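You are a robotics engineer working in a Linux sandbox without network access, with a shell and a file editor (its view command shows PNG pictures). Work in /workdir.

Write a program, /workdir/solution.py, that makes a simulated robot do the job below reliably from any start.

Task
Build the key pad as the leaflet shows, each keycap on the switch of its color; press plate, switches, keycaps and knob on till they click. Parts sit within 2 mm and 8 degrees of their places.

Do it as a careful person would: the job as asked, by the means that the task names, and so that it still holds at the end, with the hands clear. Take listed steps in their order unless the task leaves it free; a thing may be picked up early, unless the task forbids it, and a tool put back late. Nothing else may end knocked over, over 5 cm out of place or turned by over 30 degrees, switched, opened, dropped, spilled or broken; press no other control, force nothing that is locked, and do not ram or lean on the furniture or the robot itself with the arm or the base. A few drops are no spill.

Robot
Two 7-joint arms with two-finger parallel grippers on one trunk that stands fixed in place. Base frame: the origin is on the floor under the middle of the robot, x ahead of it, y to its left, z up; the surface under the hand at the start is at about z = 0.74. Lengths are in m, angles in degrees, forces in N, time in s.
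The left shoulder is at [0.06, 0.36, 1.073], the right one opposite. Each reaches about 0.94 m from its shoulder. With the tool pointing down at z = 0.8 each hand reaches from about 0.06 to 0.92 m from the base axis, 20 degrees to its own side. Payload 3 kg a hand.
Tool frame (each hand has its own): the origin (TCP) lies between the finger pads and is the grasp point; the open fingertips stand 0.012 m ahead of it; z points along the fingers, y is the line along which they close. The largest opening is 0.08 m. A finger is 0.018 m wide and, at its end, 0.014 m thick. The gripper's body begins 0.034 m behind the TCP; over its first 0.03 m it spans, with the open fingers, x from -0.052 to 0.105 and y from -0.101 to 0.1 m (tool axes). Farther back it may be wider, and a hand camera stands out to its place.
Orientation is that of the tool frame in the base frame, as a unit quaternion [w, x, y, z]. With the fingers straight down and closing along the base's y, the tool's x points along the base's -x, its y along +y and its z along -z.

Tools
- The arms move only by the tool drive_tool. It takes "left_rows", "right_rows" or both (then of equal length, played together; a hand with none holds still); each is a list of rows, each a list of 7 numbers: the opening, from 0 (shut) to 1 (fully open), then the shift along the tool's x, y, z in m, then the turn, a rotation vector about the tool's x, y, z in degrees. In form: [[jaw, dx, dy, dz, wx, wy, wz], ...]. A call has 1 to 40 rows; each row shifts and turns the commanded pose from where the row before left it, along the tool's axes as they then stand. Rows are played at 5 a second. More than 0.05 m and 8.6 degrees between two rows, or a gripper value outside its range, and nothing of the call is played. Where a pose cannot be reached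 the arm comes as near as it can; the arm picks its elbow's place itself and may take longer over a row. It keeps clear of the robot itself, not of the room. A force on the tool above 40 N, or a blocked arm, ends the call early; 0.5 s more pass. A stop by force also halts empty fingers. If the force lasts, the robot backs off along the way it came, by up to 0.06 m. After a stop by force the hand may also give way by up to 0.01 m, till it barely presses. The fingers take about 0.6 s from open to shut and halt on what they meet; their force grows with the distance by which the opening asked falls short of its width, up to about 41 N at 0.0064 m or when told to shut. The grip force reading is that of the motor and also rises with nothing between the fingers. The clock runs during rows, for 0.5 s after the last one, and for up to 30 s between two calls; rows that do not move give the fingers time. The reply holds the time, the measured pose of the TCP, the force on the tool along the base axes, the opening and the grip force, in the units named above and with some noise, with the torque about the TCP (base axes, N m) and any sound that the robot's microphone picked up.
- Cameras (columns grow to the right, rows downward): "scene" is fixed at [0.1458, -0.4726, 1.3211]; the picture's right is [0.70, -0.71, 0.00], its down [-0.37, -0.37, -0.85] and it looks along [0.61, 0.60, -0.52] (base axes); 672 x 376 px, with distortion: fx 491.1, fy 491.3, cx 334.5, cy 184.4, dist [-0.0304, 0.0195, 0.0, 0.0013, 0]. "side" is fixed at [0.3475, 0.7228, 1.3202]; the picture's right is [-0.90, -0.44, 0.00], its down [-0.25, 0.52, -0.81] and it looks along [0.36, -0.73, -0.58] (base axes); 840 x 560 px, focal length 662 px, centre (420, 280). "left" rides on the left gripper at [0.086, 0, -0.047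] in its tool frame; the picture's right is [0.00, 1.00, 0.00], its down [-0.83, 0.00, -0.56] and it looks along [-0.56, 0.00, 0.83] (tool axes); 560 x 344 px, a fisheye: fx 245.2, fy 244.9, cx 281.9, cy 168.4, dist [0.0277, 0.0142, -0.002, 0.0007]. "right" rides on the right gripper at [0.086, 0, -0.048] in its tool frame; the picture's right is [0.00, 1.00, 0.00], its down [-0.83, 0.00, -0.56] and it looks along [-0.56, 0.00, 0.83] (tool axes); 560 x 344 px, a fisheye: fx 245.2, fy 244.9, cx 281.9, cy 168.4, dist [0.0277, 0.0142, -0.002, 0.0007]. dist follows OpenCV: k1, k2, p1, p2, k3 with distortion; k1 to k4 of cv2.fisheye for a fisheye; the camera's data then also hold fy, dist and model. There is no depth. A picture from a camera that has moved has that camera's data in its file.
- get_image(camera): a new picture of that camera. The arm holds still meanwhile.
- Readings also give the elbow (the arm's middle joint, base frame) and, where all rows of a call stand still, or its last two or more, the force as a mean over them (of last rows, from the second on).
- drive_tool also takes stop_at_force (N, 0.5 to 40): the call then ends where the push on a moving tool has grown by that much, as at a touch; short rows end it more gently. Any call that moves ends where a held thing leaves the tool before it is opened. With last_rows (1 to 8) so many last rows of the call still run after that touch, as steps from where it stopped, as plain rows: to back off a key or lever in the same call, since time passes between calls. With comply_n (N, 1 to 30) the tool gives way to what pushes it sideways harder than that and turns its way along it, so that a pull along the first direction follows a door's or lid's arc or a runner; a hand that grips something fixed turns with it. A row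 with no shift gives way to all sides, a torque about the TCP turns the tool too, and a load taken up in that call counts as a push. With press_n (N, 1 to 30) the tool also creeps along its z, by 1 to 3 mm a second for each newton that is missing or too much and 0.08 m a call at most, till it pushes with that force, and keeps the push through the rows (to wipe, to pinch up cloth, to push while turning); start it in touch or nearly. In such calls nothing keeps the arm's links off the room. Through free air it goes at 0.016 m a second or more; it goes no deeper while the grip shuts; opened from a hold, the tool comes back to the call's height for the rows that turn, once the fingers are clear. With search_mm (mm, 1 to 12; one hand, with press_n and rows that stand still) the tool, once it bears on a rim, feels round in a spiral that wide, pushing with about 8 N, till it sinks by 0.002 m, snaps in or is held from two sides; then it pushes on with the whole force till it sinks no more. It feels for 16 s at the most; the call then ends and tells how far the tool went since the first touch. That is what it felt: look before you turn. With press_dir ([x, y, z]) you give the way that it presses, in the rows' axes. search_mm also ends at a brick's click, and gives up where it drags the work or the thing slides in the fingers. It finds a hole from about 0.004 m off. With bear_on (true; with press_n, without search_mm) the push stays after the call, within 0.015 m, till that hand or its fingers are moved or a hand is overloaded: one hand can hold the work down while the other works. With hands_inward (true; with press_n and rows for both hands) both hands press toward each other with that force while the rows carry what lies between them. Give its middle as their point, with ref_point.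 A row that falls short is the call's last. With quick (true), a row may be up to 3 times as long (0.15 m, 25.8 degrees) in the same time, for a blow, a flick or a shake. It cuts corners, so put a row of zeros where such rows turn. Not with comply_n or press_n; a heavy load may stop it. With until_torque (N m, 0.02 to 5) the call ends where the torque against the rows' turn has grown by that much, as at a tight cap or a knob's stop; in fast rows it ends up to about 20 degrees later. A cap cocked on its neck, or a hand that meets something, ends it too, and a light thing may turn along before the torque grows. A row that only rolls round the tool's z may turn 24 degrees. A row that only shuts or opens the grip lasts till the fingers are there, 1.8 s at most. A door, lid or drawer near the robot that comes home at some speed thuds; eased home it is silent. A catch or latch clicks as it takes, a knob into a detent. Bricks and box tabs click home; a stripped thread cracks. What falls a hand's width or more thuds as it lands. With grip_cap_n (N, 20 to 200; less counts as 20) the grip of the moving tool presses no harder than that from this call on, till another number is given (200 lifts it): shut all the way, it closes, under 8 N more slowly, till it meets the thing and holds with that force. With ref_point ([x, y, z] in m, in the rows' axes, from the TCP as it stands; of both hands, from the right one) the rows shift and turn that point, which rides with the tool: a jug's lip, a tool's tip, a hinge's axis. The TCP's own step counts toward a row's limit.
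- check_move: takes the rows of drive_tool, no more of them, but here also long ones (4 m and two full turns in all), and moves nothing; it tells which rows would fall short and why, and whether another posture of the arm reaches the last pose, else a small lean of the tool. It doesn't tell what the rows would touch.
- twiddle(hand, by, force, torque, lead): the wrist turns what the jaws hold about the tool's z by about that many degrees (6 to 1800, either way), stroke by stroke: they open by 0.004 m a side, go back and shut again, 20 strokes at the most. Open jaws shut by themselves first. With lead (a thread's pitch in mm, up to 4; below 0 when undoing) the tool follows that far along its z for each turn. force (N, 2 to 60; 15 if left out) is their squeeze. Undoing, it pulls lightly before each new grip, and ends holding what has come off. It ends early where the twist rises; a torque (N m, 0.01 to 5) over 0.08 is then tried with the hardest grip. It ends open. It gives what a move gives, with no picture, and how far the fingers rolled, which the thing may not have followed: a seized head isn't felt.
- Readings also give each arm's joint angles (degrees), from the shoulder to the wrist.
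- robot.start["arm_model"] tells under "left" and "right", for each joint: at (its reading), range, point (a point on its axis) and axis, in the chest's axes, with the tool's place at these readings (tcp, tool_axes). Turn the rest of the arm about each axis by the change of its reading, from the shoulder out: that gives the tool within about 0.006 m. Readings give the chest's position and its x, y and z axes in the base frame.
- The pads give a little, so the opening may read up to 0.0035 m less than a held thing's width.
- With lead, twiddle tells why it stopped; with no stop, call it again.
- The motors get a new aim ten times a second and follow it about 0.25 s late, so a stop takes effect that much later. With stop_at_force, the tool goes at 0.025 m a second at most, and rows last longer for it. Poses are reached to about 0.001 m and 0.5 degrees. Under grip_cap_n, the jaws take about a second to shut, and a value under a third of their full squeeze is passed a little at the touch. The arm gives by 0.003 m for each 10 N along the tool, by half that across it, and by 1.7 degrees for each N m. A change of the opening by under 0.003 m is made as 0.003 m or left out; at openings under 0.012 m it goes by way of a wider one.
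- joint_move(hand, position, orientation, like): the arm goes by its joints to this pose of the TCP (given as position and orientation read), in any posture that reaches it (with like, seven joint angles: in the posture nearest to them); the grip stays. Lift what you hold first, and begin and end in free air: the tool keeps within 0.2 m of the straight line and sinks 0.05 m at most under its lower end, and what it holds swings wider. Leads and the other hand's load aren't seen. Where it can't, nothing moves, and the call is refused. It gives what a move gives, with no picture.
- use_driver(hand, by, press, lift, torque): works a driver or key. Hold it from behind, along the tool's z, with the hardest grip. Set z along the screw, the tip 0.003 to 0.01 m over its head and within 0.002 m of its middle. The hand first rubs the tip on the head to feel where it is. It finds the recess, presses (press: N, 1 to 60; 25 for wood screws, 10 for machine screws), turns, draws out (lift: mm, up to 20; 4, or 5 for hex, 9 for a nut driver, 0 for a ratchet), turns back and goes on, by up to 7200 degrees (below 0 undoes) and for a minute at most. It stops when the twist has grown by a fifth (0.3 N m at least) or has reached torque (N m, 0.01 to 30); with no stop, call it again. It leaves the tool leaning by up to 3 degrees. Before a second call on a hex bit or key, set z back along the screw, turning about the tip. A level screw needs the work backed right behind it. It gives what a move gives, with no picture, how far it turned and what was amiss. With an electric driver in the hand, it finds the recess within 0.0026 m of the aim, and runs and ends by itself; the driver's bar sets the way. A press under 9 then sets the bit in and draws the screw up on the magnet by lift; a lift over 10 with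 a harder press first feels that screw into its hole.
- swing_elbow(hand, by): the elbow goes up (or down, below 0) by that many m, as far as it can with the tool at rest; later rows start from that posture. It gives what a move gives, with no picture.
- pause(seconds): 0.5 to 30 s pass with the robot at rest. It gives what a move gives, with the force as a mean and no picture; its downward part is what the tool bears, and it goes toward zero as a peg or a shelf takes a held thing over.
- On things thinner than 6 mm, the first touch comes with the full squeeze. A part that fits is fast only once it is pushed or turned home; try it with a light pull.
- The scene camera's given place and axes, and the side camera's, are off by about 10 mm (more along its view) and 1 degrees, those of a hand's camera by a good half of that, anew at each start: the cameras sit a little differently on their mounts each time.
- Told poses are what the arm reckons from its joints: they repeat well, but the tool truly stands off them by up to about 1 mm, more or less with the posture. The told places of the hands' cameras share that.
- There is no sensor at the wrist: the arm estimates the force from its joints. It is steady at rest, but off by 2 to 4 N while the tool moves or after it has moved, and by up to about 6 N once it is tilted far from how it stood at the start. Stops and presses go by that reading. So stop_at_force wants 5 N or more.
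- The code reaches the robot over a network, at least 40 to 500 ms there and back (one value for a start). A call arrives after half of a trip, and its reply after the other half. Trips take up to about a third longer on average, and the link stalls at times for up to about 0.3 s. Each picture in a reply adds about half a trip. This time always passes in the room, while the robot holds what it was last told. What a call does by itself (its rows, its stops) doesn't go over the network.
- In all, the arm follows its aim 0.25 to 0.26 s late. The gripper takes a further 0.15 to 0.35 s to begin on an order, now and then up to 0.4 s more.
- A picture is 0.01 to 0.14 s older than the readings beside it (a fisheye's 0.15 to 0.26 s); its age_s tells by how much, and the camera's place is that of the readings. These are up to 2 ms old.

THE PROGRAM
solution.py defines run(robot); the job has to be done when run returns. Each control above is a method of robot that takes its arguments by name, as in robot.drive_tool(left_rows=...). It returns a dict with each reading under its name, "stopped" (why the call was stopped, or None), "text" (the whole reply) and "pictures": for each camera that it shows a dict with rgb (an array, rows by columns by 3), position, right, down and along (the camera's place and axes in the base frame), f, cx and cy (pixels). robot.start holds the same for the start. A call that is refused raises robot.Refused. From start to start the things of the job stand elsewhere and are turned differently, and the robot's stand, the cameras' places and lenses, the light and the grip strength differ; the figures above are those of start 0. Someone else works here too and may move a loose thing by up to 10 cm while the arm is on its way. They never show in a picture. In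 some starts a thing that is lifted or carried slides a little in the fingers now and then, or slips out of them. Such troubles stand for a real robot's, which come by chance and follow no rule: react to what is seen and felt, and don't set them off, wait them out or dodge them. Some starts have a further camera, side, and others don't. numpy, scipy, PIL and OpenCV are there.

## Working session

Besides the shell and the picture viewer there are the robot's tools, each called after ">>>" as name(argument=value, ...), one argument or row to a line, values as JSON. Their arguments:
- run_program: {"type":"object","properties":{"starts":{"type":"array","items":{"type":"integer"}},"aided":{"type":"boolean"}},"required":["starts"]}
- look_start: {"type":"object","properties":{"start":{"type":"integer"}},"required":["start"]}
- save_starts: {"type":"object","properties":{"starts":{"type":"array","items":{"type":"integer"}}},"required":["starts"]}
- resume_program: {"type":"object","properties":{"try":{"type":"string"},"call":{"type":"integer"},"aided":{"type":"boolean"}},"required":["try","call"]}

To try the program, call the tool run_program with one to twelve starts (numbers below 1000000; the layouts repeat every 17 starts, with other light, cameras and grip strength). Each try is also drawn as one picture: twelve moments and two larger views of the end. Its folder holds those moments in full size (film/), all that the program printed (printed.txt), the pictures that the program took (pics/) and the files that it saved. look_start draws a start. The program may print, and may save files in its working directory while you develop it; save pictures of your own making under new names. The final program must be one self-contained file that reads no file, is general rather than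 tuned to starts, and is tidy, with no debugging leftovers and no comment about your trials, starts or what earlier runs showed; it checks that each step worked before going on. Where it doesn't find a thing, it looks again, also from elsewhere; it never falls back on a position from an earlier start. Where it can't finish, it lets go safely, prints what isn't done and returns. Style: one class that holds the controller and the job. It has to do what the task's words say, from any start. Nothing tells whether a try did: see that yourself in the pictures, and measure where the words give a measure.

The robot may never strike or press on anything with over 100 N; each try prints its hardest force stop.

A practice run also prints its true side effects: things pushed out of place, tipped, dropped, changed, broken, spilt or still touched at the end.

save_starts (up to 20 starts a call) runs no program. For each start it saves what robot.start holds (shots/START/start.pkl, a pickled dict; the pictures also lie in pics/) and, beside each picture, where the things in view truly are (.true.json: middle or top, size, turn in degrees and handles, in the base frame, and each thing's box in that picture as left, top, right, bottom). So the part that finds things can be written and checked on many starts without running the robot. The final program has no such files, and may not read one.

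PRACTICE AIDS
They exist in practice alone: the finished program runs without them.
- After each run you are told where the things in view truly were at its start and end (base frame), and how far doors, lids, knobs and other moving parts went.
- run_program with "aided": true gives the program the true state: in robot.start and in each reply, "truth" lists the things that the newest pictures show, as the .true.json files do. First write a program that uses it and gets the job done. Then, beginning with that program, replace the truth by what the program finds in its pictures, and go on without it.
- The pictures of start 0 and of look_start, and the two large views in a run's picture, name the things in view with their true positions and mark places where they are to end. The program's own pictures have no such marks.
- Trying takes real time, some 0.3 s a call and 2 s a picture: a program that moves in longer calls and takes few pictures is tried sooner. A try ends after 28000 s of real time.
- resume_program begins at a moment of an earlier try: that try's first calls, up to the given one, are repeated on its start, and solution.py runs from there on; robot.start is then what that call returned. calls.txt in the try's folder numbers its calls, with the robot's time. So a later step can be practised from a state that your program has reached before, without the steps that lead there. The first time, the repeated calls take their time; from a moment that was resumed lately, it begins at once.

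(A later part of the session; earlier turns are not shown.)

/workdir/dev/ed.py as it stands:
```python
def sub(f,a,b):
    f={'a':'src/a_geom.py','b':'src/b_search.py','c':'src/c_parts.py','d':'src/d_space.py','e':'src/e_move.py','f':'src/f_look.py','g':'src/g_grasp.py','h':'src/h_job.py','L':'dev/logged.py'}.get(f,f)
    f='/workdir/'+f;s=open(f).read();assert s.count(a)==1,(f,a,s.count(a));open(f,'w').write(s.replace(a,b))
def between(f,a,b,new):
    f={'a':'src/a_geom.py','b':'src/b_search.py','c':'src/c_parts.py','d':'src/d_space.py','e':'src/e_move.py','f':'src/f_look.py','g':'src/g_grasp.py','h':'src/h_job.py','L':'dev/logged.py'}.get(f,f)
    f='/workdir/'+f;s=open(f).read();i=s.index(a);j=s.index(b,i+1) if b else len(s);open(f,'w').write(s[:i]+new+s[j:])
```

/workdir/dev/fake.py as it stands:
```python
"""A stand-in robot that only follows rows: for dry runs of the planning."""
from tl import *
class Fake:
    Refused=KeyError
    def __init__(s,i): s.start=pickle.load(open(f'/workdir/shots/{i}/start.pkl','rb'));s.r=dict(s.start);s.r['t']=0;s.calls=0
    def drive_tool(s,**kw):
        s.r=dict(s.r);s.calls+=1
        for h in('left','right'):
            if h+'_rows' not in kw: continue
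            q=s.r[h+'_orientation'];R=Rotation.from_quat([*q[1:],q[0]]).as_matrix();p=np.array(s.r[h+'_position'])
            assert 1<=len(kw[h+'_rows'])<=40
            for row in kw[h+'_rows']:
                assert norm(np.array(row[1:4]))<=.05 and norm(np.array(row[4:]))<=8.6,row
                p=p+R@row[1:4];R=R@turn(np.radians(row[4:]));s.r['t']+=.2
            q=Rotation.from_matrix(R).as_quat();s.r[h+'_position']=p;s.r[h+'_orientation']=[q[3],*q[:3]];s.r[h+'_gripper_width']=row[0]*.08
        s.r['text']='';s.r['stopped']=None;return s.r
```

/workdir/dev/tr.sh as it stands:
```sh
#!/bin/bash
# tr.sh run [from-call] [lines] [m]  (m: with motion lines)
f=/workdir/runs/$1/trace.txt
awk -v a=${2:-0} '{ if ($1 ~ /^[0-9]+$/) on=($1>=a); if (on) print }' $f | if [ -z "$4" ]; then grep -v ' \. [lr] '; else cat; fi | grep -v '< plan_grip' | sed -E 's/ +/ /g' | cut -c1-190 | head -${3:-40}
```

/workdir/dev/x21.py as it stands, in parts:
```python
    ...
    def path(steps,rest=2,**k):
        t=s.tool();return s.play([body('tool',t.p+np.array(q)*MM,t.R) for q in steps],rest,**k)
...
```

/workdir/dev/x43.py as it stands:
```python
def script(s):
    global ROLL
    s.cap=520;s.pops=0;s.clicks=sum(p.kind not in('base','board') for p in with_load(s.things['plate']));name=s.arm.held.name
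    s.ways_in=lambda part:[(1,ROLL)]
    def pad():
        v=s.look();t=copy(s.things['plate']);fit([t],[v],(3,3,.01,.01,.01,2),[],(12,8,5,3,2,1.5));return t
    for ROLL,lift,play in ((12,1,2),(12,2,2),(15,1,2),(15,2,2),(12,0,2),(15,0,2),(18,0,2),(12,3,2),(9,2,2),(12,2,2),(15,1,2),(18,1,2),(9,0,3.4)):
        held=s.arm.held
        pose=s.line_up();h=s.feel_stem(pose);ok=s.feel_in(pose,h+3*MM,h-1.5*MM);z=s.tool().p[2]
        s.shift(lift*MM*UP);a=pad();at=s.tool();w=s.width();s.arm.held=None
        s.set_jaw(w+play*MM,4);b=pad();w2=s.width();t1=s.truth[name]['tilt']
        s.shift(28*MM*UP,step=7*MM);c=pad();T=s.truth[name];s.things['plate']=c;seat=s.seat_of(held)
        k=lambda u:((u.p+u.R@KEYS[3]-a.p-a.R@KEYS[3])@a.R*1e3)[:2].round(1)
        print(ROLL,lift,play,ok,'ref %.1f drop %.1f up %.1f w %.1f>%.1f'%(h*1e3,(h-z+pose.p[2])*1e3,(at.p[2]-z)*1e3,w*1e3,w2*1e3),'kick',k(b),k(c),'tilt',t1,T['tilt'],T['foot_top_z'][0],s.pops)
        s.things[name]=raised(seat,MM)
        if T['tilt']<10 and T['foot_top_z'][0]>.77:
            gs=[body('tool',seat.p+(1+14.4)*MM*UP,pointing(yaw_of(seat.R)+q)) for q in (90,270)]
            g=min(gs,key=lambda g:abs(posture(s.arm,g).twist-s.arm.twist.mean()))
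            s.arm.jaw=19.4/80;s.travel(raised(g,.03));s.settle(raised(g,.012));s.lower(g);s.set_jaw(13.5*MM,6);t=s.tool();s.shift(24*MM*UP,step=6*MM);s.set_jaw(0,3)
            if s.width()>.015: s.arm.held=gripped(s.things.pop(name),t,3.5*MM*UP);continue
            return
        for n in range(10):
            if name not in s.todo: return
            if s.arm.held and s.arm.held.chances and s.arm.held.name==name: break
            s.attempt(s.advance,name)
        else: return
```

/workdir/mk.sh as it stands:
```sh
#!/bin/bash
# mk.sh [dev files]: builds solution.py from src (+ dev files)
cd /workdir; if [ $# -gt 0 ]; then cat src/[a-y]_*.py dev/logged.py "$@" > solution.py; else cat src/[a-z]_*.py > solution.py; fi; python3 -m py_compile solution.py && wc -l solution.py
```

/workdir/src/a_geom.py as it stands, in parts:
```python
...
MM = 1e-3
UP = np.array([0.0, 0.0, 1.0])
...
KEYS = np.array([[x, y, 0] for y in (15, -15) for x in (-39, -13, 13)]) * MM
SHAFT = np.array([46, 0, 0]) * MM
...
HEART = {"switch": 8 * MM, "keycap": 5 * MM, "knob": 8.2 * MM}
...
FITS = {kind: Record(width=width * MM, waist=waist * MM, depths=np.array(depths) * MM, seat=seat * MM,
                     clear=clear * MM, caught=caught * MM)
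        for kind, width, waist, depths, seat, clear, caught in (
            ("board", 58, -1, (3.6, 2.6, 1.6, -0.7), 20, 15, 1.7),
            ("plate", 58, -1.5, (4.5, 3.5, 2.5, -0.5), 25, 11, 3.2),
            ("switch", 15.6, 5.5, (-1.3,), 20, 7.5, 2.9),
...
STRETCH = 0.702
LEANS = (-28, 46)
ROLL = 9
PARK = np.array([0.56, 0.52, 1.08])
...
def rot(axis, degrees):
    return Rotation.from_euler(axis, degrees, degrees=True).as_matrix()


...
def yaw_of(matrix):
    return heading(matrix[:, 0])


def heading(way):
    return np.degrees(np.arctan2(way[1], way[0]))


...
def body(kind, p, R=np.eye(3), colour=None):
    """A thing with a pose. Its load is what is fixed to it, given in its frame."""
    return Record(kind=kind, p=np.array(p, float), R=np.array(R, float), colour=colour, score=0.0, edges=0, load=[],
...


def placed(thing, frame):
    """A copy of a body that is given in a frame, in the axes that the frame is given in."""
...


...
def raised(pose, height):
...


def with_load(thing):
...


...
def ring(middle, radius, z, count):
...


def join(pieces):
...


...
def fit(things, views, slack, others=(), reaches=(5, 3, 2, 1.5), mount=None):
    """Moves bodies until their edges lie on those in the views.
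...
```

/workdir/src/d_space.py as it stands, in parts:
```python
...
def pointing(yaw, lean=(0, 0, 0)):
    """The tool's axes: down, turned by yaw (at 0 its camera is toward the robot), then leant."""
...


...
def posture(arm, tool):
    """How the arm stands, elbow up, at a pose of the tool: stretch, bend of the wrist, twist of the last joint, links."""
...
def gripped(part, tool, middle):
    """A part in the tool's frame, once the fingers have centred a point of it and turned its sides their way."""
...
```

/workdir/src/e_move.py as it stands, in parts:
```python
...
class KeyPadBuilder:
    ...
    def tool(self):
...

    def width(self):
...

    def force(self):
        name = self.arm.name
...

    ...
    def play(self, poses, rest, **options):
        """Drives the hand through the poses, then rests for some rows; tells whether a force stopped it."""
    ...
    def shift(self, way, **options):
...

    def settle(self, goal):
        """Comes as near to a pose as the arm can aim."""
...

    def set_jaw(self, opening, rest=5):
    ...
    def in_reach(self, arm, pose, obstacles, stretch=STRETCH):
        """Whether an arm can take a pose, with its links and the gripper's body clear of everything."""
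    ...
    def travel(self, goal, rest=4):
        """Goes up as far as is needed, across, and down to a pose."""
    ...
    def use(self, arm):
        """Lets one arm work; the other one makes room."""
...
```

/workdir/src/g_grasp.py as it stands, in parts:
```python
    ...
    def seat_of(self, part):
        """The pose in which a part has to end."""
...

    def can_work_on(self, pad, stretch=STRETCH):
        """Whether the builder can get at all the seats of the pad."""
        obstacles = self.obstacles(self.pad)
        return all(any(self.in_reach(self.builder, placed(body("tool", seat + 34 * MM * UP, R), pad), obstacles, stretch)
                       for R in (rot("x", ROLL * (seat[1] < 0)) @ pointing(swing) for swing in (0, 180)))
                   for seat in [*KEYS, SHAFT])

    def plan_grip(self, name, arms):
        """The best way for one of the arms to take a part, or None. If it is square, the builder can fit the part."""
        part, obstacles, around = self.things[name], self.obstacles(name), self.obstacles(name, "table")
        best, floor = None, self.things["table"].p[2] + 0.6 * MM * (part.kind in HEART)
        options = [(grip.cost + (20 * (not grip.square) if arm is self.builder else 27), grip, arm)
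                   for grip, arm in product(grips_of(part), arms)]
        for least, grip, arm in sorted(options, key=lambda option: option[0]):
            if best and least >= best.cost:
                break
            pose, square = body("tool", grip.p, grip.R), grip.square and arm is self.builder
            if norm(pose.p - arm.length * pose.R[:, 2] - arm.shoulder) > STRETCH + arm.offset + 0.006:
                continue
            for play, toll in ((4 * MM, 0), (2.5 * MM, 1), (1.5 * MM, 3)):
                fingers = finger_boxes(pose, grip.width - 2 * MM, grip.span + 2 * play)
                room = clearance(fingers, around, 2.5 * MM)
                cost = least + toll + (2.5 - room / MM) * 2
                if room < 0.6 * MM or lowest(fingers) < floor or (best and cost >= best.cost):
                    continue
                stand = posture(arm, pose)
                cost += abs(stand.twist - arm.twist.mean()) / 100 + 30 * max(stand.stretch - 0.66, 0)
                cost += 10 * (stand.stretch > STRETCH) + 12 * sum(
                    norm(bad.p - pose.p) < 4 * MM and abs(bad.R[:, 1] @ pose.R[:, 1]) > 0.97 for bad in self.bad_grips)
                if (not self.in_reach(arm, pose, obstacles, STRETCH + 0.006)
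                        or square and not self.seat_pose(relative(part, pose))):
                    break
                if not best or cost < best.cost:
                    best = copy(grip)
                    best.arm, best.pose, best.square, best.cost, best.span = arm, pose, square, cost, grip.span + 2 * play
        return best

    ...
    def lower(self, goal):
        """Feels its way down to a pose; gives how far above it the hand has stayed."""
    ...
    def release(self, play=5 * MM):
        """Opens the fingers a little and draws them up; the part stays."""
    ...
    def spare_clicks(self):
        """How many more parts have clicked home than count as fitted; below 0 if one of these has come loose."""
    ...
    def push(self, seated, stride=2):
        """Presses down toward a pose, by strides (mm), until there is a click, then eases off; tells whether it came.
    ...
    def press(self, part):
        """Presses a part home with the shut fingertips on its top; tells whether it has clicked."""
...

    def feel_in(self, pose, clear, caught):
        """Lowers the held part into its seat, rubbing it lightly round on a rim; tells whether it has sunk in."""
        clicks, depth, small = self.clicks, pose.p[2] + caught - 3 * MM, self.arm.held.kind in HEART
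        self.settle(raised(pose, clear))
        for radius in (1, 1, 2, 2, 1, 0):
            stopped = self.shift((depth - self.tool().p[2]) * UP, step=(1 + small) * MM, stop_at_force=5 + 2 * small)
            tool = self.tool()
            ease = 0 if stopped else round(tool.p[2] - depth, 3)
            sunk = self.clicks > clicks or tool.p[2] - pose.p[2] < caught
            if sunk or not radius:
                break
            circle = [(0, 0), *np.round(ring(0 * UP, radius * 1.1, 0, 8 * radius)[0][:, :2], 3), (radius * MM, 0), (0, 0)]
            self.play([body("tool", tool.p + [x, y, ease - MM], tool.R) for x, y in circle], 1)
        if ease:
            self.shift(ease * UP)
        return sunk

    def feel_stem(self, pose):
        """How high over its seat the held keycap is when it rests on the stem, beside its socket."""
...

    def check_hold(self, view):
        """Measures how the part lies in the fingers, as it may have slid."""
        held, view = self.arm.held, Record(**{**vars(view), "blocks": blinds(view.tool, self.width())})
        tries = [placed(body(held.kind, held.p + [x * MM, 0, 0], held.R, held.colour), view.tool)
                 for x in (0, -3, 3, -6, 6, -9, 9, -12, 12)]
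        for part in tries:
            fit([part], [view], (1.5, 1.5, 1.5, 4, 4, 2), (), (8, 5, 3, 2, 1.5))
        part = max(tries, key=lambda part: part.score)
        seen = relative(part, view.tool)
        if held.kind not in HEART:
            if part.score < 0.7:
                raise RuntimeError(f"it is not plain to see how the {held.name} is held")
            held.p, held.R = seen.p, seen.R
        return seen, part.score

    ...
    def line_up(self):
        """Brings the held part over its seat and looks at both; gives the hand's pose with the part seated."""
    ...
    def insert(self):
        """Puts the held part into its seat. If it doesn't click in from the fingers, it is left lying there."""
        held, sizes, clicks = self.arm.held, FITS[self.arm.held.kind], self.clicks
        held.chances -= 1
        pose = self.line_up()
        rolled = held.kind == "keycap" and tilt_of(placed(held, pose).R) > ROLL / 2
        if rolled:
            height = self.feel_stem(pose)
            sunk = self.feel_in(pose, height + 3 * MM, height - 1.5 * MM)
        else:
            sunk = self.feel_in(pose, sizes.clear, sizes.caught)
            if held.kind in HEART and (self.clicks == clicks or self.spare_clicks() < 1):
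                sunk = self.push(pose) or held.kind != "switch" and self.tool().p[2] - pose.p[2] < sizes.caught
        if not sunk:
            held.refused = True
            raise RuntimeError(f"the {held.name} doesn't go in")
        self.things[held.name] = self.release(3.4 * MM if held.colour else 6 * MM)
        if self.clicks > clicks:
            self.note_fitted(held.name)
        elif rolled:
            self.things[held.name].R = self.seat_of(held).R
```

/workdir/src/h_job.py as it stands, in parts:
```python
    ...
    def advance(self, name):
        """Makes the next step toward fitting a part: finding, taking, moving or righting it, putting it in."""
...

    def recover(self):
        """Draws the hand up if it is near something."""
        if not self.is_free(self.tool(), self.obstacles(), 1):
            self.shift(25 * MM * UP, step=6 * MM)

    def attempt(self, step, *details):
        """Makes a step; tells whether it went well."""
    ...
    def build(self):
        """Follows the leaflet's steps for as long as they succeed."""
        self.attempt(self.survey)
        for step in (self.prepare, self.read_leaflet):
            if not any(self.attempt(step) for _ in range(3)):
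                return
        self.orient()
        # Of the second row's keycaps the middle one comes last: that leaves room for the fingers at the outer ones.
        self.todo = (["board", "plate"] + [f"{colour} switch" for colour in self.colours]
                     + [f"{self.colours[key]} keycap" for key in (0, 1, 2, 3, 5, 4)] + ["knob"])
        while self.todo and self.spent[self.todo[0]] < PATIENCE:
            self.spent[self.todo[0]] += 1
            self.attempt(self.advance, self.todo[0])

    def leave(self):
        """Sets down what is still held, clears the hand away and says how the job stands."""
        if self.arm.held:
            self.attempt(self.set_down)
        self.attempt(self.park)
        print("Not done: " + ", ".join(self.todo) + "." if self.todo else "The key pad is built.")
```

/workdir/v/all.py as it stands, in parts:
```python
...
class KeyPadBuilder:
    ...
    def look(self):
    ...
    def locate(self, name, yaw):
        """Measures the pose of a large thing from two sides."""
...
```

```bash
cd /workdir && dev/tr.sh 059_start15 0 42 m | cut -c1-120; echo ...; dev/tr.sh 059_start15 88 30 m | cut -c1-120
```

```text
 2 2 1773 > line_up []
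 3 2 1777 . l 2 [696.9 163.1 820.1] F [1.8 1.1 1.3] w16.9 
 4 3 1777 < check_hold [<green keycap [-0.03 -1.59 13.79] y92.2 t178.9 s0.00>, 0.8387] <green keycap [-0.06 0. 14.1 ] y9
 4 3 1777 < track plate True <plate [698.96 121.01 764.78] y-110.8 t0.3 s0.82> (0.1s)
 4 3 1777 < line_up <tool [695.47 164.1 785.2 ] y69.2 t165.2 s0.00> (0.3s)
 5 3 1780 . l 6 [693.7 160.9 794.6] F [1.3 2.2 0.7] w16.9 
 6 3 1782 . l 1 [694.2 159.7 796. ] F [ 0.6 1.6 -0.3] w16.9 
 7 3 1783 . l 1 [694.3 159.6 794.9] F [ 0.8 1.5 -0.1] w16.9 
 8 3 1785 . l 6 [694.5 159.4 788.8] F [0.3 1.6 1. ] w16.9 stopped in row 7 (left hand): the force on the tool changed 
 9 3 1787 . l 3 [694. 159.4 788.5] F [-0.2 2.5 7.4] w16.9 
 10 3 1789 . l 1 [693.8 159.4 789.8] F [0.5 1.7 0.3] w16.9 
 10 3 1789 > feel_in [<tool [695.47 164.1 785.2 ] y69.2 t165.2 s0.00>, 0.006315, 0.001815]
 11 3 1790 . l 2 [696.2 164.3 791.3] F [-0.1 0.9 0.2] w16.9 
 12 3 1792 . l 1 [694.5 164.4 791.5] F [0.2 1.1 0.1] w16.9 
 13 3 1793 . l 1 [696.1 164.3 791.4] F [ 0.2 1.3 -0. ] w16.9 
 14 3 1795 . l 1 [694.8 164.6 791.3] F [ 0.7 1.5 -0.1] w16.9 
 15 3 1797 . l 4 [695.4 164.3 787.7] F [-1.4 2.4 6.5] w16.9 stopped in row 6 (left hand): the force on the tool changed 
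 16 3 1800 . l 11 [695.3 164.3 787.5] F [1.1 1.7 3.7] w16.9 
 17 3 1802 . l 2 [695.2 164.4 787.3] F [-1. 2.5 9.2] w16.9 
 18 3 1805 . l 11 [695.3 164.3 787.4] F [0.4 2.1 5.8] w16.9 
 19 3 1807 . l 2 [695.3 164.3 787.2] F [-1.7 2.7 11.3] w16.9 
 20 3 1812 . l 19 [695.4 164.3 787.3] F [-0.4 2.4 7.9] w16.9 
 21 3 1814 . l 2 [695.3 164.3 787.1] F [-2.5 3.1 13.4] w16.9 
 22 3 1819 . l 19 [695.5 164.3 787.2] F [-0.9 2.7 9.9] w16.9 
 23 3 1821 . l 2 [695.5 164.2 787.3] F [-2.5 3.2 14.7] w16.9 stopped in row 4 (left hand): the force on the tool changed
 24 3 1824 . l 11 [695.5 164.2 787.2] F [0.1 2.8 8.3] w16.9 
 25 3 1826 . l 2 [695.5 164.3 787. ] F [-2.1 3.5 13.8] w16.9 
 26 3 1827 . l 1 [695.6 164.2 787.2] F [0.5 2.6 8.5] w16.9 
 26 3 1827 < feel_in True (0.1s)
 28 4 1831 . l 0 [695.4 164.2 787.2] F [1.8 2.1 1.2] w18.9 
 30 5 1834 . l 5 [695.7 164.7 812. ] F [1.5 1.1 0.1] w18.9 
 32 6 1839 . l 16 [697.3 163.3 847.1] F [0.1 0.6 0.5] w18.9 
 33 6 1841 . l 2 [696.5 163.8 817.2] F [0.9 1.8 1.1] w18.9 
 34 6 1844 . l 4 [697.2 164. 799.3] F [0.3 1.4 2.1] w18.9 
 35 6 1846 . l 7 [697.2 163.7 787.3] F [-0.3 1. 2.5] w18.9 
 36 6 1849 . l 0 [697.2 163.6 787.7] F [-0.1 1.2 2.1] w17.0 
 37 6 1851 . l 5 [697.6 163.9 811.2] F [0.3 0.7 0.8] w17.0 
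 38 6 1852 . l 0 [697.6 163.9 811. ] F [0.3 0.7 0.7] w16.9 
 38 6 1852 > line_up []
 39 6 1857 . l 18 [693.2 164.7 851. ] F [ 2.4 -0.3 0.8] w16.9 
 40 6 1860 . l 4 [693.6 165.5 821.8] F [ 1.8 -0. 1.9] w16.9 
 41 7 1860 < check_hold [<green keycap [-4.06 -1.03 16.39] y-88.3 t176.0 s0.00>, 0.8056] <green keycap [ 0.09 -0. 15.14]
...
 88 11 1968 . l 2 [692.6 166.2 787.5] F [-2.4 1.4 9.5] w16.8 
 89 11 1969 . l 1 [692.6 166.2 787.6] F [-0.7 0.9 6. ] w16.8 
 89 11 1969 < feel_in False (0.1s)
 91 12 1972 . l 0 [693. 166. 788.] F [1. 0.3 1.8] w19.2 
 93 13 1975 . l 5 [693.1 166.3 814. ] F [-0.3 0.8 0.9] w18.8 
 95 14 1980 . l 16 [696.2 165.1 847.3] F [0.7 0.5 0.6] w18.8 
 96 14 1982 . l 2 [695.9 165.8 816.8] F [0.1 0.7 1.9] w18.8 
 97 14 1985 . l 4 [695.8 166.4 798.4] F [-0.2 0.3 1.8] w18.8 
 98 14 1986 . l 1 [695.9 164.9 799.7] F [-0.4 0.6 0.9] w18.8 
 99 14 1988 . l 1 [695.8 166.3 798.4] F [-0.2 -0.3 1.1] w18.8 
 100 14 1990 . l 6 [695.9 165.2 787.6] F [0.4 0.5 1.8] w18.8 
 101 14 1993 . l 0 [696.1 165.4 787.8] F [0.5 0.2 1.7] w17.0 
 102 14 1994 . l 5 [696.1 164.9 801.1] F [ 0.3 0.9 -0.7] w11.3 stopped in row 3 (left hand): the held thing left the too
 103 14 1996 . l 0 [696.1 165.1 800.9] F [ 0.4 0.7 -0.6] w0.0 
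 103 14 1996 > take [green keycap]
 103 14 1996 > inspect [green keycap, -21.3]
 104 14 1998 . l 4 [725.8 105.4 828. ] F [0.4 1.4 1.1] w36.0 
 106 15 2001 . l 4 [734.6 193.8 827.8] F [1.6 2.1 0.8] w36.0 
 107 16 2001 < track left tray True <tray [688.29 315.24 743.1 ] y-0.2 t0.2 s1.00> (0.0s)
 107 16 2001 < scan 
 <green keycap [696.07 165.22 772.8 ] y68.3 t0.0 s0.76> true [ 0.93 -0.22 0.2 ] t0 (7.2s)
 107 16 2001 < inspect (7.3s)
 107 16 2001 < track plate True <plate [695.91 123.71 764.79] y-111.1 t0.2 s0.84> (0.2s)
 107 16 2001 < is_seated green keycap True (0.2s)
 107 16 2001 > finish [green keycap]
 107 16 2001 > press [<green keycap [696.07 165.22 772.8 ] y68.3 t0.0 s0.76>]
 108 16 2013 . l 15 [696. 165.3 843.1] F [0.3 1. 1. ] w0.0 
 109 16 2016 . l 2 [695.6 165.9 813.7] F [0.4 0.3 2. ] w0.0 
 110 16 2018 . l 4 [695.9 166.2 797.1] F [0.5 0.1 3.1] w0.0 
 111 16 2019 . l 1 [695.9 164.6 798.3] F [0.8 1. 2.1] w0.0 
```

```bash
cd /workdir && cat > dev/x44.py <<'EOF'
def script(s):
    global ROLL
    s.cap=1000;s.pops=0;s.clicks=sum(p.kind not in('base','board') for p in with_load(s.things['plate']));name=s.arm.held.name
    s.ways_in=lambda part:[(1,ROLL)]
    def pad():
        v=s.look();t=copy(s.things['plate']);fit([t],[v],(3,3,.01,.01,.01,2),[],(12,8,5,3,2,1.5));return t
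    def trial(out,side,radii,play):
        held=s.arm.held
        pose=s.line_up();pose.p=pose.p-out*MM*s.things['plate'].R[:,1]+side*MM*s.things['plate'].R[:,0]
        h=s.feel_stem(pose);s.settle(raised(pose,h+3*MM));depth=pose.p[2]+h-4*MM;drops=[]
        for radius in (*radii,0):
            stopped=s.shift((depth-s.tool().p[2])*UP,step=2*MM,stop_at_force=7);tool=s.tool();ease=0 if stopped else round(tool.p[2]-depth,3)
            drops.append('%.1f/%.0f'%((h+pose.p[2]-tool.p[2])*1e3,s.force()[2]))
            if not radius: break
            circle=[(0,0),*np.round(ring(0*UP,radius*1.1,0,8*radius)[0][:,:2],3),(radius*MM,0),(0,0)]
            s.play([body('tool',tool.p+[x,y,ease-MM],tool.R) for x,y in circle],1)
        if ease: s.shift(ease*UP)
        a=pad();w=s.width();s.arm.held=None
        s.set_jaw(w+play*MM,4);b=pad();t1=s.truth[name]['tilt']
        s.shift(28*MM*UP,step=7*MM);c=pad();T=s.truth[name];s.things['plate']=c;seat=s.seat_of(held)
        k=lambda u:((u.p+u.R@KEYS[3]-a.p-a.R@KEYS[3])@a.R*1e3)[:2].round(1)
        print(ROLL,out,side,'ref %.1f'%(h*1e3),*drops,'kick',k(b),'tilt',t1,T['tilt'],T['foot_top_z'][0],s.pops,s.spare_clicks())
        s.things[name]=raised(seat,MM)
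        if s.spare_clicks()>0: raise KeyError('clicked')
    def repick():
        T=s.truth[name];seat=s.seat_of(s.things[name])
        if T['tilt']<10 and T['foot_top_z'][0]>.77:
            gs=[body('tool',seat.p+(1+14.0)*MM*UP,pointing(yaw_of(seat.R)+q)) for q in (90,270)]
            g=min(gs,key=lambda g:abs(posture(s.arm,g).twist-s.arm.twist.mean()))
            s.arm.jaw=19.4/80;s.travel(raised(g,.03));s.settle(raised(g,.012));s.lower(g);s.set_jaw(13.5*MM,6);t=s.tool();s.shift(24*MM*UP,step=6*MM);s.set_jaw(0,3)
            if s.width()>.015: s.things.pop(name);s.arm.held=gripped(raised(seat,MM),t,3.5*MM*UP);s.arm.held.chances=2;s.arm.held.refused=False
        else: s.advance(name)
    for ROLL,out,side in [(15,0,0),(15,1,0),(15,-1,0),(13,0,0),(15,2,0),(15,0,1.5),(18,0,0),(15,-2,0),(13,1,0),(15,0,-1.5),(15,3,0),(13,-1,0),(18,1,0),(15,.5,0),(15,.5,0)]:
        s.attempt(trial,out,side,(1,2),2);s.same=0
        for n in range(10):
            if name not in s.todo: return
            if s.arm.held and s.arm.held.chances and s.arm.held.name==name: break
            if not s.arm.held: s.look()
            s.attempt(repick) if not s.arm.held and name in s.things else s.attempt(s.advance,name)
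        else: return
EOF
python3 dev/mkres.py 049_start15 c746 dev/x44.py
```

```text
1985 solution.py
call 745 t 1772.9 line_up
```

>>> resume_program(
  try="049_start15",
  call=745,
  aided=true,
)

```text
start 15: the program ran to its end; ended at 2688 s after 444 calls; force stops 0; side effects: pad key green is still touched; picture: runs/060_start15/film.png
truly, at the start (base frame, m): pad base middle [0.701, 0.12, 0.754], turned -111.0 degrees; pad circuit board middle [0.74, 0.315, 0.768], turned -90.0 degrees; switch plate middle [0.645, 0.315, 0.757], turned -90.0 degrees; red switch middle [0.738, -0.12, 0.752], turned -62.0 degrees; yellow switch middle [0.784, -0.13, 0.752], turned -5.0 degrees; blue switch middle [0.806, -0.01, 0.749], turned 34.0 degrees; green switch middle [0.599, -0.131, 0.752], turned 138.0 degrees; orange switch middle [0.699, -0.076, 0.752], turned -179.0 degrees; purple switch middle [0.701, 0.006, 0.749], turned -133.0 degrees; red keycap middle [0.771, -0.153, 0.749], turned -178.0 degrees; yellow keycap middle [0.773, -0.085, 0.749], turned -22.0 degrees; blue keycap middle [0.697, -0.127, 0.749], turned 86.0 degrees; green keycap middle [0.762, -0.022, 0.749], turned 0.0 degrees; orange keycap middle [0.745, -0.158, 0.749], turned 74.0 degrees; purple keycap middle [0.657, -0.117, 0.749], turned 108.0 degrees; volume knob middle [0.568, -0.076, 0.748], turned -26.0 degrees
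truly, at the end (base frame, m): pad base middle [0.683, 0.129, 0.754], turned -107.0 degrees; pad circuit board middle [0.683, 0.129, 0.77], turned -107.0 degrees; switch plate middle [0.683, 0.129, 0.763], turned -107.0 degrees; red switch middle [0.709, 0.162, 0.768], turned -17.0 degrees; yellow switch middle [0.701, 0.138, 0.768], turned -16.0 degrees; blue switch middle [0.694, 0.113, 0.768], turned -17.0 degrees; green switch middle [0.68, 0.171, 0.768], turned 163.0 degrees; orange switch middle [0.673, 0.146, 0.768], turned 163.0 degrees; purple switch middle [0.665, 0.121, 0.768], turned -106.0 degrees; red keycap middle [0.709, 0.162, 0.776], turned 163.0 degrees; yellow keycap middle [0.701, 0.138, 0.776], turned -17.0 degrees; blue keycap middle [0.694, 0.113, 0.776], turned 74.0 degrees; green keycap middle [0.68, 0.171, 0.801], turned 163.0 degrees; orange keycap middle [0.744, -0.158, 0.749], turned 74.0 degrees; purple keycap middle [0.656, -0.117, 0.749], turned 107.0 degrees; volume knob middle [0.568, -0.076, 0.748], turned -26.0 degrees
22 15 0 0 ref 3.5 1.1/6 1.3/9 1.4/11 kick [0.1 0.1] tilt 0 0 0.773 0 0
55 15 1 0 ref 3.0 0.9/3 1.3/10 1.2/11 kick [ 0.5 -0.1] tilt 0 0 0.773 0 0
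83 15 -1 0 ref 3.4 0.7/3 1.2/9 1.5/11 kick [0.5 0.1] tilt 0 0 0.773 0 0
115 13 0 0 ref 3.5 0.8/7 1.2/10 0.9/2 kick [0.1 0.1] tilt 0 0 0.773 0 0
144 15 2 0 ref 2.7 0.2/1 0.0/10 0.9/9 kick [ 0.3 -0.1] tilt 0 0 0.773 0 0
173 15 0 1.5 ref 3.4 0.8/0 1.3/8 1.3/8 kick [ 0. -0.] tilt 0 0 0.773 0 0
203 18 0 0 ref 3.5 0.6/1 0.9/10 1.0/11 kick [-0.2  0. ] tilt 0 0 0.773 0 0
233 15 -2 0 ref 3.5 1.1/2 1.6/10 1.6/12 kick [0.1 0. ] tilt 0 0 0.773 0 0
262 13 1 0 ref 3.0 0.8/1 1.1/9 1.2/11 kick [0. 0.] tilt 0 0 0.773 0 0
289 15 0 -1.5 ref 4.0 0.9/6 1.3/9 1.2/10 kick [0.1 0.1] tilt 0 0 0.773 0 0
317 15 3 0 ref 2.0 -0.2/1 -0.1/1 0.1/11 kick [-0.1  0. ] tilt 0 0 0.773 0 0
345 13 -1 0 ref 4.2 1.1/1 1.5/9 1.9/13 kick [-0.  0.] tilt 0 0 0.773 0 0
377 18 1 0 ref 3.1 0.1/-0 0.4/8 0.9/8 kick [-0.5  0.1] tilt 1 0 0.773 0 0
407 15 0.5 0 ref 3.0 0.8/1 1.0/9 0.9/9 kick [0.1 0.2] tilt 0 0 0.773 0 0
436 15 0.5 0 ref 3.3 0.7/1 1.1/9 0.9/11 kick [-0.1  0. ] tilt 0 0 0.773 0 0
calls 444 todo ['green keycap', 'orange keycap']
```

```bash
cd /workdir; cat dev/t_all.py dev/t_plan2.py dev/t_map.py
```

```text
"""all layouts: the chain of grips, drops and drags for every small part, from logged states + truth"""
from t_plan2 import *
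import os
def latest(i):
    for run in sorted(os.listdir('/workdir/runs'),reverse=True):
        if 'start' in run and int(run.split('start')[1])%17==i and run[:3] in('033','035','037','041') and os.path.exists(f'/workdir/runs/{run}/log00.pkl'): return run
for i in map(int,sys.argv[1:]):
    run=latest(i)
    if not run: print(i,'no log');continue
    L=pickle.load(open(f'/workdir/runs/{run}/log00.pkl','rb'))['log'];k=next(k for k,e in enumerate(L) if len(e['todo'])>1)
    s,e=state(run,k);t0=time.time();out=[];del L
    T={}
    for f in glob.glob(f'/workdir/shots/{i}/pics/*.true.json'):
        j=json.load(open(f))
        for t in (j if isinstance(j,list) else j['things']): b=tbody(t);b.score=1;T[b.name]=b
    for n in s.todo[2:]:
        if n in T: s.things[n]=T[n]
    if not s.can_work_on(s.things['base'],STRETCH+.006):
        s.arm=s.builder;around=s.obstacles('base','table');p=s.plan_drag('base',lambda b:s.can_work_on(b,STRETCH-.01) and clearance(boxes_of(b),around)>.01,s.builder);out.append('BASE %s'%(p and p[1]*1e3))
        if p: s.things['base'].p+=p[1]
    s.note_fitted('board');s.note_fitted('plate')
    def move(n):
        g=s.plan_grip(n,s.arms);s.arm=g.arm;s.arm.held=gripped(s.things.pop(n),g.pose,g.middle);put(s,raised(g.pose,.024),g.width-.0015)
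        try: pose=s.plan_drop();s.things[n]=placed(s.arm.held,pose);s.things[n].score=1;o.append('%s%.0f'%('B' if g.arm is s.builder else 'H',g.cost)+('<%s>'%n[:3] if n!=s.todo[0] else ''))
        except RuntimeError: o.append('!NOPLACE');s.things[n]=placed(s.arm.held,g.pose)
        finally: s.arm.held=None
    def drag(n,suits,arm):
        p=s.plan_drag(n,suits,arm)
        if p: s.things[n].p+=p[1];o.append('DRAG%.0f'%(norm(p[1])*1e3))
        return bool(p)
    s.take=move;s.drag=drag
    for n in list(s.todo):
        o=[n[:2]+n.split()[-1][0]+':']
        if n not in s.things: out.append(o[0]+'?');s.things[n]=body(n.split()[-1],[0,0,0],colour=n.split()[0]);s.note_fitted(n);continue
        for step in range(6):
            g=s.plan_grip(n,s.arms)
            if g and g.square: break
            try: move(n) if g else s.make_room(n)
            except RuntimeError: o.append('STUCK');break
        else: o.append('LOOP')
        if len(o)>1: out.append(''.join(o))
        s.note_fitted(n)
    print(i,' '.join(out),'%.0fs'%(time.time()-t0),flush=True)
from fake import *
def state(run,k=-1):
    i=int(run.split('start')[1]);L=[e for f in sorted(glob.glob(f'/workdir/runs/{run}/log*.pkl')) for e in pickle.load(open(f,'rb'))['log']];e=L[k]
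    r=Fake(i%17);s=KeyPadBuilder(r);s.things=e['things'];s.pad=e['pad'];s.colours=e['colours'];s.todo=e['todo']
    for a in s.arms:
        a.mount[:],a.level,a.jaw=e['arms'][a.name]
        if a.name==e['builder']: s.builder=a
        else: s.helper=a
    s.arm=[a for a in s.arms if a.name==e['arm']][0];s.arm.held=e['held'];s.readings=dict(e['readings']);return s,e
def put(s,pose,w):
    q=Rotation.from_matrix(pose.R).as_quat();n=s.arm.name
    s.readings[n+'_position']=pose.p;s.readings[n+'_orientation']=[q[3],*q[:3]];s.readings[n+'_gripper_width']=w
if __name__=='__main__':
  for run in sys.argv[1:]:
    s,e=state(run);t0=time.time();out=[]
    for n,t in e['truth'].items():
        if n not in s.things and n in s.todo: b=tbody(t);b.score=1;s.things[n]=b
    if not s.can_work_on(s.things['base'],STRETCH+.006):
        s.arm=s.builder;around=s.obstacles('base','table');p=s.plan_drag('base',lambda b:s.can_work_on(b,STRETCH-.01) and clearance(boxes_of(b),around)>.01);out.append('BASE %s'%(p and p[1]*1e3))
        if p: s.things['base'].p+=p[1]
    for n in list(s.todo):
        o=n[:2]+n.split()[-1][0]+':'
        if n not in s.things: out.append(o+'?');s.things[n]=body(n.split()[-1],[0,0,0],colour=n.split()[0]);s.note_fitted(n);continue
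        for step in range(4):
            g=s.plan_grip(n,s.arms)
            if not g: o+='--';break
            o+='%s%.0f'%('Q' if g.square else 'B' if g.arm is s.builder else 'H',g.cost)
            if g.square: break
            s.arm=g.arm;s.arm.held=gripped(s.things.pop(n),g.pose,g.middle);put(s,raised(g.pose,.024),g.width-.0015);t1=time.time()
            try: pose=s.plan_drop();s.things[n]=placed(s.arm.held,pose);o+='(%.0f,%.0f,%.0f%s)'%(*s.things[n].p*1e3-[0,0,740],' %.0fs'%(time.time()-t1) if time.time()-t1>3 else '')
            except RuntimeError: o+='!NOPLACE';s.things[n]=placed(s.arm.held,g.pose);break
            finally: s.arm.held=None
        if ':Q' not in o or g.cost>8: out.append(o)
        s.note_fitted(n)
    print(run[4:],' '.join(out),'%.0fs'%(time.time()-t0),flush=True)
from t_plan2 import *
def draw(s,extra=None):
    k=700;im=np.full((int(.62*k),int(1.1*k),3),255,np.uint8)
    def px(p): return (int((.55-p[1])*k),int((.92-p[0])*k))
    obs=s.obstacles(*[n for n,t in s.things.items() if t.kind in HEART])
    for x in np.arange(.42,.9,.02):
        for y in np.arange(-.54,.55,.02):
            for j,a in enumerate((s.builder,s.helper)):
                if norm(np.array([x,y])-a.shoulder[:2])>.8: continue
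                n=sum(s.in_reach(a,body('tool',[x,y,.757],pointing(w)),obs) for w in range(0,360,45))
                if n: u=px([x,y]);cv2.circle(im,(u[0]+6*j-3,u[1]),1+(n>3)+(n>6),(255,0,0) if j==0 else (0,0,255),-1)
    for n,t in s.things.items():
        if n=='table': continue
        for m,R,h in boxes_of(t):
            c=np.array([m+R@(h*sg) for sg in product((-1,1),repeat=3)]);cv2.polylines(im,[cv2.convexHull(np.array([px(p) for p in c]))],True,RGB.get(t.colour,(0,0,0)),1)
    return im
if __name__=='__main__': grid([draw(state(r)[0]) for r in sys.argv[1:]],2,'map')
```

```bash
cd /workdir && cat > v/e1.py <<'EOF'
import sys;sys.path.insert(0,'dev')
from ed import *
sub('a','ROLL = 9','ROLL = 15')
between('g','    def can_work_on(','    def plan_grip(','''    def can_work_on(self, pad, stretch=STRETCH):
        """Whether the builder can get at all the seats of the pad, in the ways that their keycaps call for."""
        obstacles = self.obstacles(self.pad)
        plain, rolled = ([rot("x", roll) @ pointing(swing) for swing in (0, 180)] for roll in (0, ROLL))
        outer = rolled + [pointing(90), pointing(270)]
        return all(any(self.in_reach(self.builder, placed(body("tool", seat + 34 * MM * UP, R), pad), obstacles, stretch)
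                       for R in ways) for seat, ways in zip([*KEYS, SHAFT], [plain] * 3 + [outer, rolled, outer, plain]))

''')
between('g','    def feel_in(','    def check_hold(','''    def feel_in(self, pose, rolled):
        """Lowers the held part into its seat, rubbing it lightly round on a rim; tells whether it has sunk in.

        A rolled keycap sinks too little to tell by, so it is always rubbed round.
        """
        sizes, small, clicks = FITS[self.arm.held.kind], self.arm.held.kind in HEART, self.clicks
        depth = pose.p[2] + sizes.caught - 3 * MM
        self.settle(raised(pose, sizes.clear + 2 * MM * rolled))
        for radius in (1, 2, 0) if rolled else (1, 1, 2, 2, 1, 0):
            stopped = self.shift((depth - self.tool().p[2]) * UP, step=(1 + small) * MM, stop_at_force=5 + 2 * small)
            tool = self.tool()
            ease = 0 if stopped else round(tool.p[2] - depth, 3)
            sunk = self.clicks > clicks or tool.p[2] - pose.p[2] < sizes.caught and not rolled
            if sunk or not radius:
                break
            circle = [(0, 0), *np.round(ring(0 * UP, radius * 1.1, 0, 8 * radius)[0][:, :2], 3), (radius * MM, 0), (0, 0)]
            self.play([body("tool", tool.p + [x, y, ease - MM], tool.R) for x, y in circle], 1)
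        if ease:
            self.shift(ease * UP)
        return sunk or rolled

''')
between('g','''        if rolled:
            height = self.feel_stem''','        if not sunk:','''        sunk = self.feel_in(pose, rolled)
        if held.kind in HEART and not rolled and (self.clicks == clicks or self.spare_clicks() < 1):
            sunk = self.push(pose) or held.kind != "switch" and self.tool().p[2] - pose.p[2] < sizes.caught
''')
sub('g','self.release(3.4 * MM if held.colour else 6 * MM)','self.release({"keycap": 2, "switch": 3.4}.get(held.kind, 6) * MM)')
sub('h','''    def recover(self):''','''    def review(self, part):
        """Presses a fitted part once more."""
        self.use(self.builder)
        self.locate(self.pad, heading(self.things[self.pad].p - self.arm.shoulder))
        self.press(part)

    def recover(self):''')
sub('h','''            self.attempt(self.advance, self.todo[0])
''','''            self.attempt(self.advance, self.todo[0])
        for part in [part for part in self.things[self.pad].load if part.kind in ("keycap", "knob")] * 2:
            if not self.todo and self.spare_clicks() < 0:
                self.attempt(self.review, part)
''')
sub('h','''        print("Not done: " + ", ".join(self.todo) + "." if self.todo else "The key pad is built.")''','''        if self.todo:
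            print(f"Not done: {', '.join(self.todo)}.")
        else:
            print("Not done: a part has come loose." if self.spare_clicks() < 0 else "The key pad is built.")''')
sub('dev/t_all.py',"('033','035','037','041')","('033','035','037','041','049')")
EOF
python3 v/e1.py && ./mk.sh && cat dev/fake.py dev/tl.py | head -70 && cd dev && (timeout 560 python3 t_all.py 0 1 2 3 4 5 6 7 8 > ../v/a1.txt 2>&1 & timeout 560 python3 t_all.py 9 10 11 12 13 14 15 16 > ../v/a2.txt 2>&1; wait; cat ../v/a1.txt ../v/a2.txt | cut -c1-300)
```

```text
1855 solution.py
"""A stand-in robot that only follows rows: for dry runs of the planning."""
from tl import *
class Fake:
    Refused=KeyError
    def __init__(s,i): s.start=pickle.load(open(f'/workdir/shots/{i}/start.pkl','rb'));s.r=dict(s.start);s.r['t']=0;s.calls=0
    def drive_tool(s,**kw):
        s.r=dict(s.r);s.calls+=1
        for h in('left','right'):
            if h+'_rows' not in kw: continue
            q=s.r[h+'_orientation'];R=Rotation.from_quat([*q[1:],q[0]]).as_matrix();p=np.array(s.r[h+'_position'])
            assert 1<=len(kw[h+'_rows'])<=40
            for row in kw[h+'_rows']:
                assert norm(np.array(row[1:4]))<=.05 and norm(np.array(row[4:]))<=8.6,row
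                p=p+R@row[1:4];R=R@turn(np.radians(row[4:]));s.r['t']+=.2
            q=Rotation.from_matrix(R).as_quat();s.r[h+'_position']=p;s.r[h+'_orientation']=[q[3],*q[:3]];s.r[h+'_gripper_width']=row[0]*.08
        s.r['text']='';s.r['stopped']=None;return s.r
"""dev helpers: load the sources, draw overlays"""
import sys,pickle,glob,json,time
sys.path.insert(0,'/workdir/dev')
from mont import mont
open('/workdir/v/all.py','w').write(''.join(open(_f).read() for _f in sorted(glob.glob('/workdir/src/[a-y]_*.py'))));exec(compile(''.join(open(_f).read() for _f in sorted(glob.glob('/workdir/src/[a-y]_*.py'))),'/workdir/v/all.py','exec'))
np.set_printoptions(suppress=True,linewidth=170,precision=3)
def logview(e,mount=None):
    tag,h,r=e[:3];v=make_view(r['pictures'][h])
    if mount is not None:set_mount(v,mount)
    if h+'_position' in r:
        q=r[h+'_orientation'];v.tool=body('tool',r[h+'_position'],Rotation.from_quat([q[1],q[2],q[3],q[0]]).as_matrix())
        v.blocks=blinds(v.tool,r[h+'_gripper_width'])
    return v
def overlay(v,things,k=4,size=None,reach=1.5,gamma=.7):
    things=things if isinstance(things,list) else [things]
    im=cv2.resize((255*v.rgb**gamma).astype(np.uint8),None,fx=k,fy=k,interpolation=cv2.INTER_CUBIC)
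    for t in things:
        P,n,q,w=observe(t,v,reach);uv=project(v,P@t.R.T+t.p)
        for a,b,c,m in zip(uv,q,w,n):
            good=abs((a-b)@m)<.8 and c>.2
            cv2.circle(im,tuple(np.round((a+.5)*k-.5).astype(int).tolist()),1,(0,255,255) if good else (255,0,255),-1)
    if size:
        u=(project(v,things[0].p+things[0].R@UP*.007)*k).astype(int);s=int(size*k//2)
        im=np.pad(im,((s,s),(s,s),(0,0)));u=np.clip(u,0,[im.shape[1]-2*s,im.shape[0]-2*s]);im=im[u[1]:u[1]+2*s,u[0]:u[0]+2*s]
    return np.ascontiguousarray(im)
def tbody(t):
    n=t['name'];p=np.array(t['centre'],float);R=rot('z',t['yaw'])
    if n=='switch plate': p[2]=t['foot_top_z'][1];return body('plate',p,R)
    if n=='pad circuit board': p[2]-=.0098;return body('board',p,R)
    p[2]=t['foot_top_z'][0]
    if n=='pad base': return body('base',p,R)
    if n=='volume knob': return body('knob',p,R)
    return body(n.split()[1],p,R,n.split()[0])
M3=np.array([-4.899e-3,-1.869e-3,5.58e-3,*np.radians([-0.304,0.303,-0.637])])
def rect(v,c,size,cell,z,g=.7):
    n=(np.array(size)/cell).astype(int);X,Y=np.meshgrid(c[0]+(np.arange(n[0])-n[0]/2)*cell,c[1]-(np.arange(n[1])-n[1]/2)*cell)
    uv=project(v,np.dstack([X,Y,X*0+z]));return (255*np.clip(sample(v.rgb,uv),0,1)**g*in_picture(v,uv)[...,None]).astype(np.uint8)
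def truths(files):
    T={}
    for f in files:
        for t in json.load(open(f))['things']: T[t['name']]=t
    return T
def start(i):
    s=pickle.load(open(f'/workdir/shots/{i}/start.pkl','rb'));V={}
    for c,p in s['pictures'].items():
        V[c]=logview(('',c,s)) if c in('left','right') else make_view(p)
    return s,V,truths(glob.glob(f'/workdir/shots/{i}/pics/*.true.json'))
def load(run,part=slice(None)):
    Ds=[pickle.load(open(f,'rb')) for f in sorted(glob.glob(f'/workdir/runs/{run}/log*.pkl'))];D=Ds[0];V=[]
    for e in [e for d in Ds for e in d['log']][part]:
        v=make_view(e['picture']);set_mount(v,D['mounts'][e['arm']]);v.tool=e['tool'];v.blocks=blinds(v.tool,e['width'])+(boxes_of(placed(e['held'],v.tool)) if e['held'] else []);v.e=e;v.tag=e['tag'];V.append(v)
    return V
def u8(v): return (v.rgb*255).astype(np.uint8)
RGB=dict(red=(255,0,0),yellow=(200,180,0),blue=(0,80,255),green=(0,150,0),orange=(255,130,0),purple=(150,0,200),k=(0,0,0),gray=(130,130,130),cyan=(0,220,220))
0 bls:H33 pus:B26 rek:H30 yek:B26 blk:H34 ork:B25 puk:B24 8s
Traceback (most recent call last):
  File "/workdir/dev/t_all.py", line 38, in <module>
    try: move(n) if g else s.make_room(n)
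                           ~~~~~~~~~~~^^^
  File "/workdir/v/all.py", line 1563, in make_room
    if self.shove(name):
       ~~~~~~~~~~^^^^^^
  File "/workdir/v/all.py", line 1508, in shove
    self.engage(arm)
    ~~~~~~~~~~~^^^^^
  File "/workdir/v/all.py", line 1258, in engage
    self.use(arm)
    ~~~~~~~~^^^^^
  File "/workdir/v/all.py", line 1028, in use
    self.park()
    ~~~~~~~~~^^
  File "/workdir/v/all.py", line 1023, in park
    self.travel(body("tool", PARK * [1, self.arm.side, 1], TOOL_DOWN), rest=2)
    ~~~~~~~~~~~^^^^^^^^^^^^^^^^^^^^^^^^^^^^^^^^^^^^^^^^^^^^^^^^^^^^^^^^^^^^^^^
  File "/workdir/v/all.py", line 1017, in travel
    self.raise_elbow()
    ~~~~~~~~~~~~~~~~^^
  File "/workdir/v/all.py", line 998, in raise_elbow
    self.readings = self.call("swing_elbow", hand=self.arm.name, by=0.3)
                    ~~~~~~~~~^^^^^^^^^^^^^^^^^^^^^^^^^^^^^^^^^^^^^^^^^^^
  File "/workdir/v/all.py", line 919, in call
    reply = getattr(self.robot, control)(**arguments)
            ~~~~~~~^^^^^^^^^^^^^^^^^^^^^
AttributeError: 'Fake' object has no attribute 'swing_elbow'
Traceback (most recent call last):
  File "/workdir/dev/t_all.py", line 38, in <module>
    try: move(n) if g else s.make_room(n)
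                           ~~~~~~~~~~~^^^
  File "/workdir/v/all.py", line 1563, in make_room
    if self.shove(name):
       ~~~~~~~~~~^^^^^^
  File "/workdir/v/all.py", line 1510, in shove
    self.travel(raised(pose, 25 * MM), rest=6)
    ~~~~~~~~~~~^^^^^^^^^^^^^^^^^^^^^^^^^^^^^^^
  File "/workdir/v/all.py", line 1014, in travel
    if self.play(poses, rows):
       ~~~~~~~~~^^^^^^^^^^^^^
  File "/workdir/v/all.py", line 933, in play
    self.readings = self.call("drive_tool", **{self.arm.name + "_rows": rows[first:first + 40]}, **options)
                    ~~~~~~~~~^^^^^^^^^^^^^^^^^^^^^^^^^^^^^^^^^^^^^^^^^^^^^^^^^^^^^^^^^^^^^^^^^^^^^^^^^^^^^^
  File "/workdir/v/all.py", line 919, in call
    reply = getattr(self.robot, control)(**arguments)
  File "/workdir/dev/fake.py", line 13, in drive_tool
    assert norm(np.array(row[1:4]))<=.05 and norm(np.array(row[4:]))<=8.6,row
           ^^^^^^^^^^^^^^^^^^^^^^^^^^^^^^^^^^^^^^^^^^^^^^^^^^^^^^^^^^^^^^
AssertionError: [0, -0.31774519720544825, 0.2763883859640702, 0.3730560783682096, -26.150563213492322, 6.762995487819389, -54.02328080522141]
```

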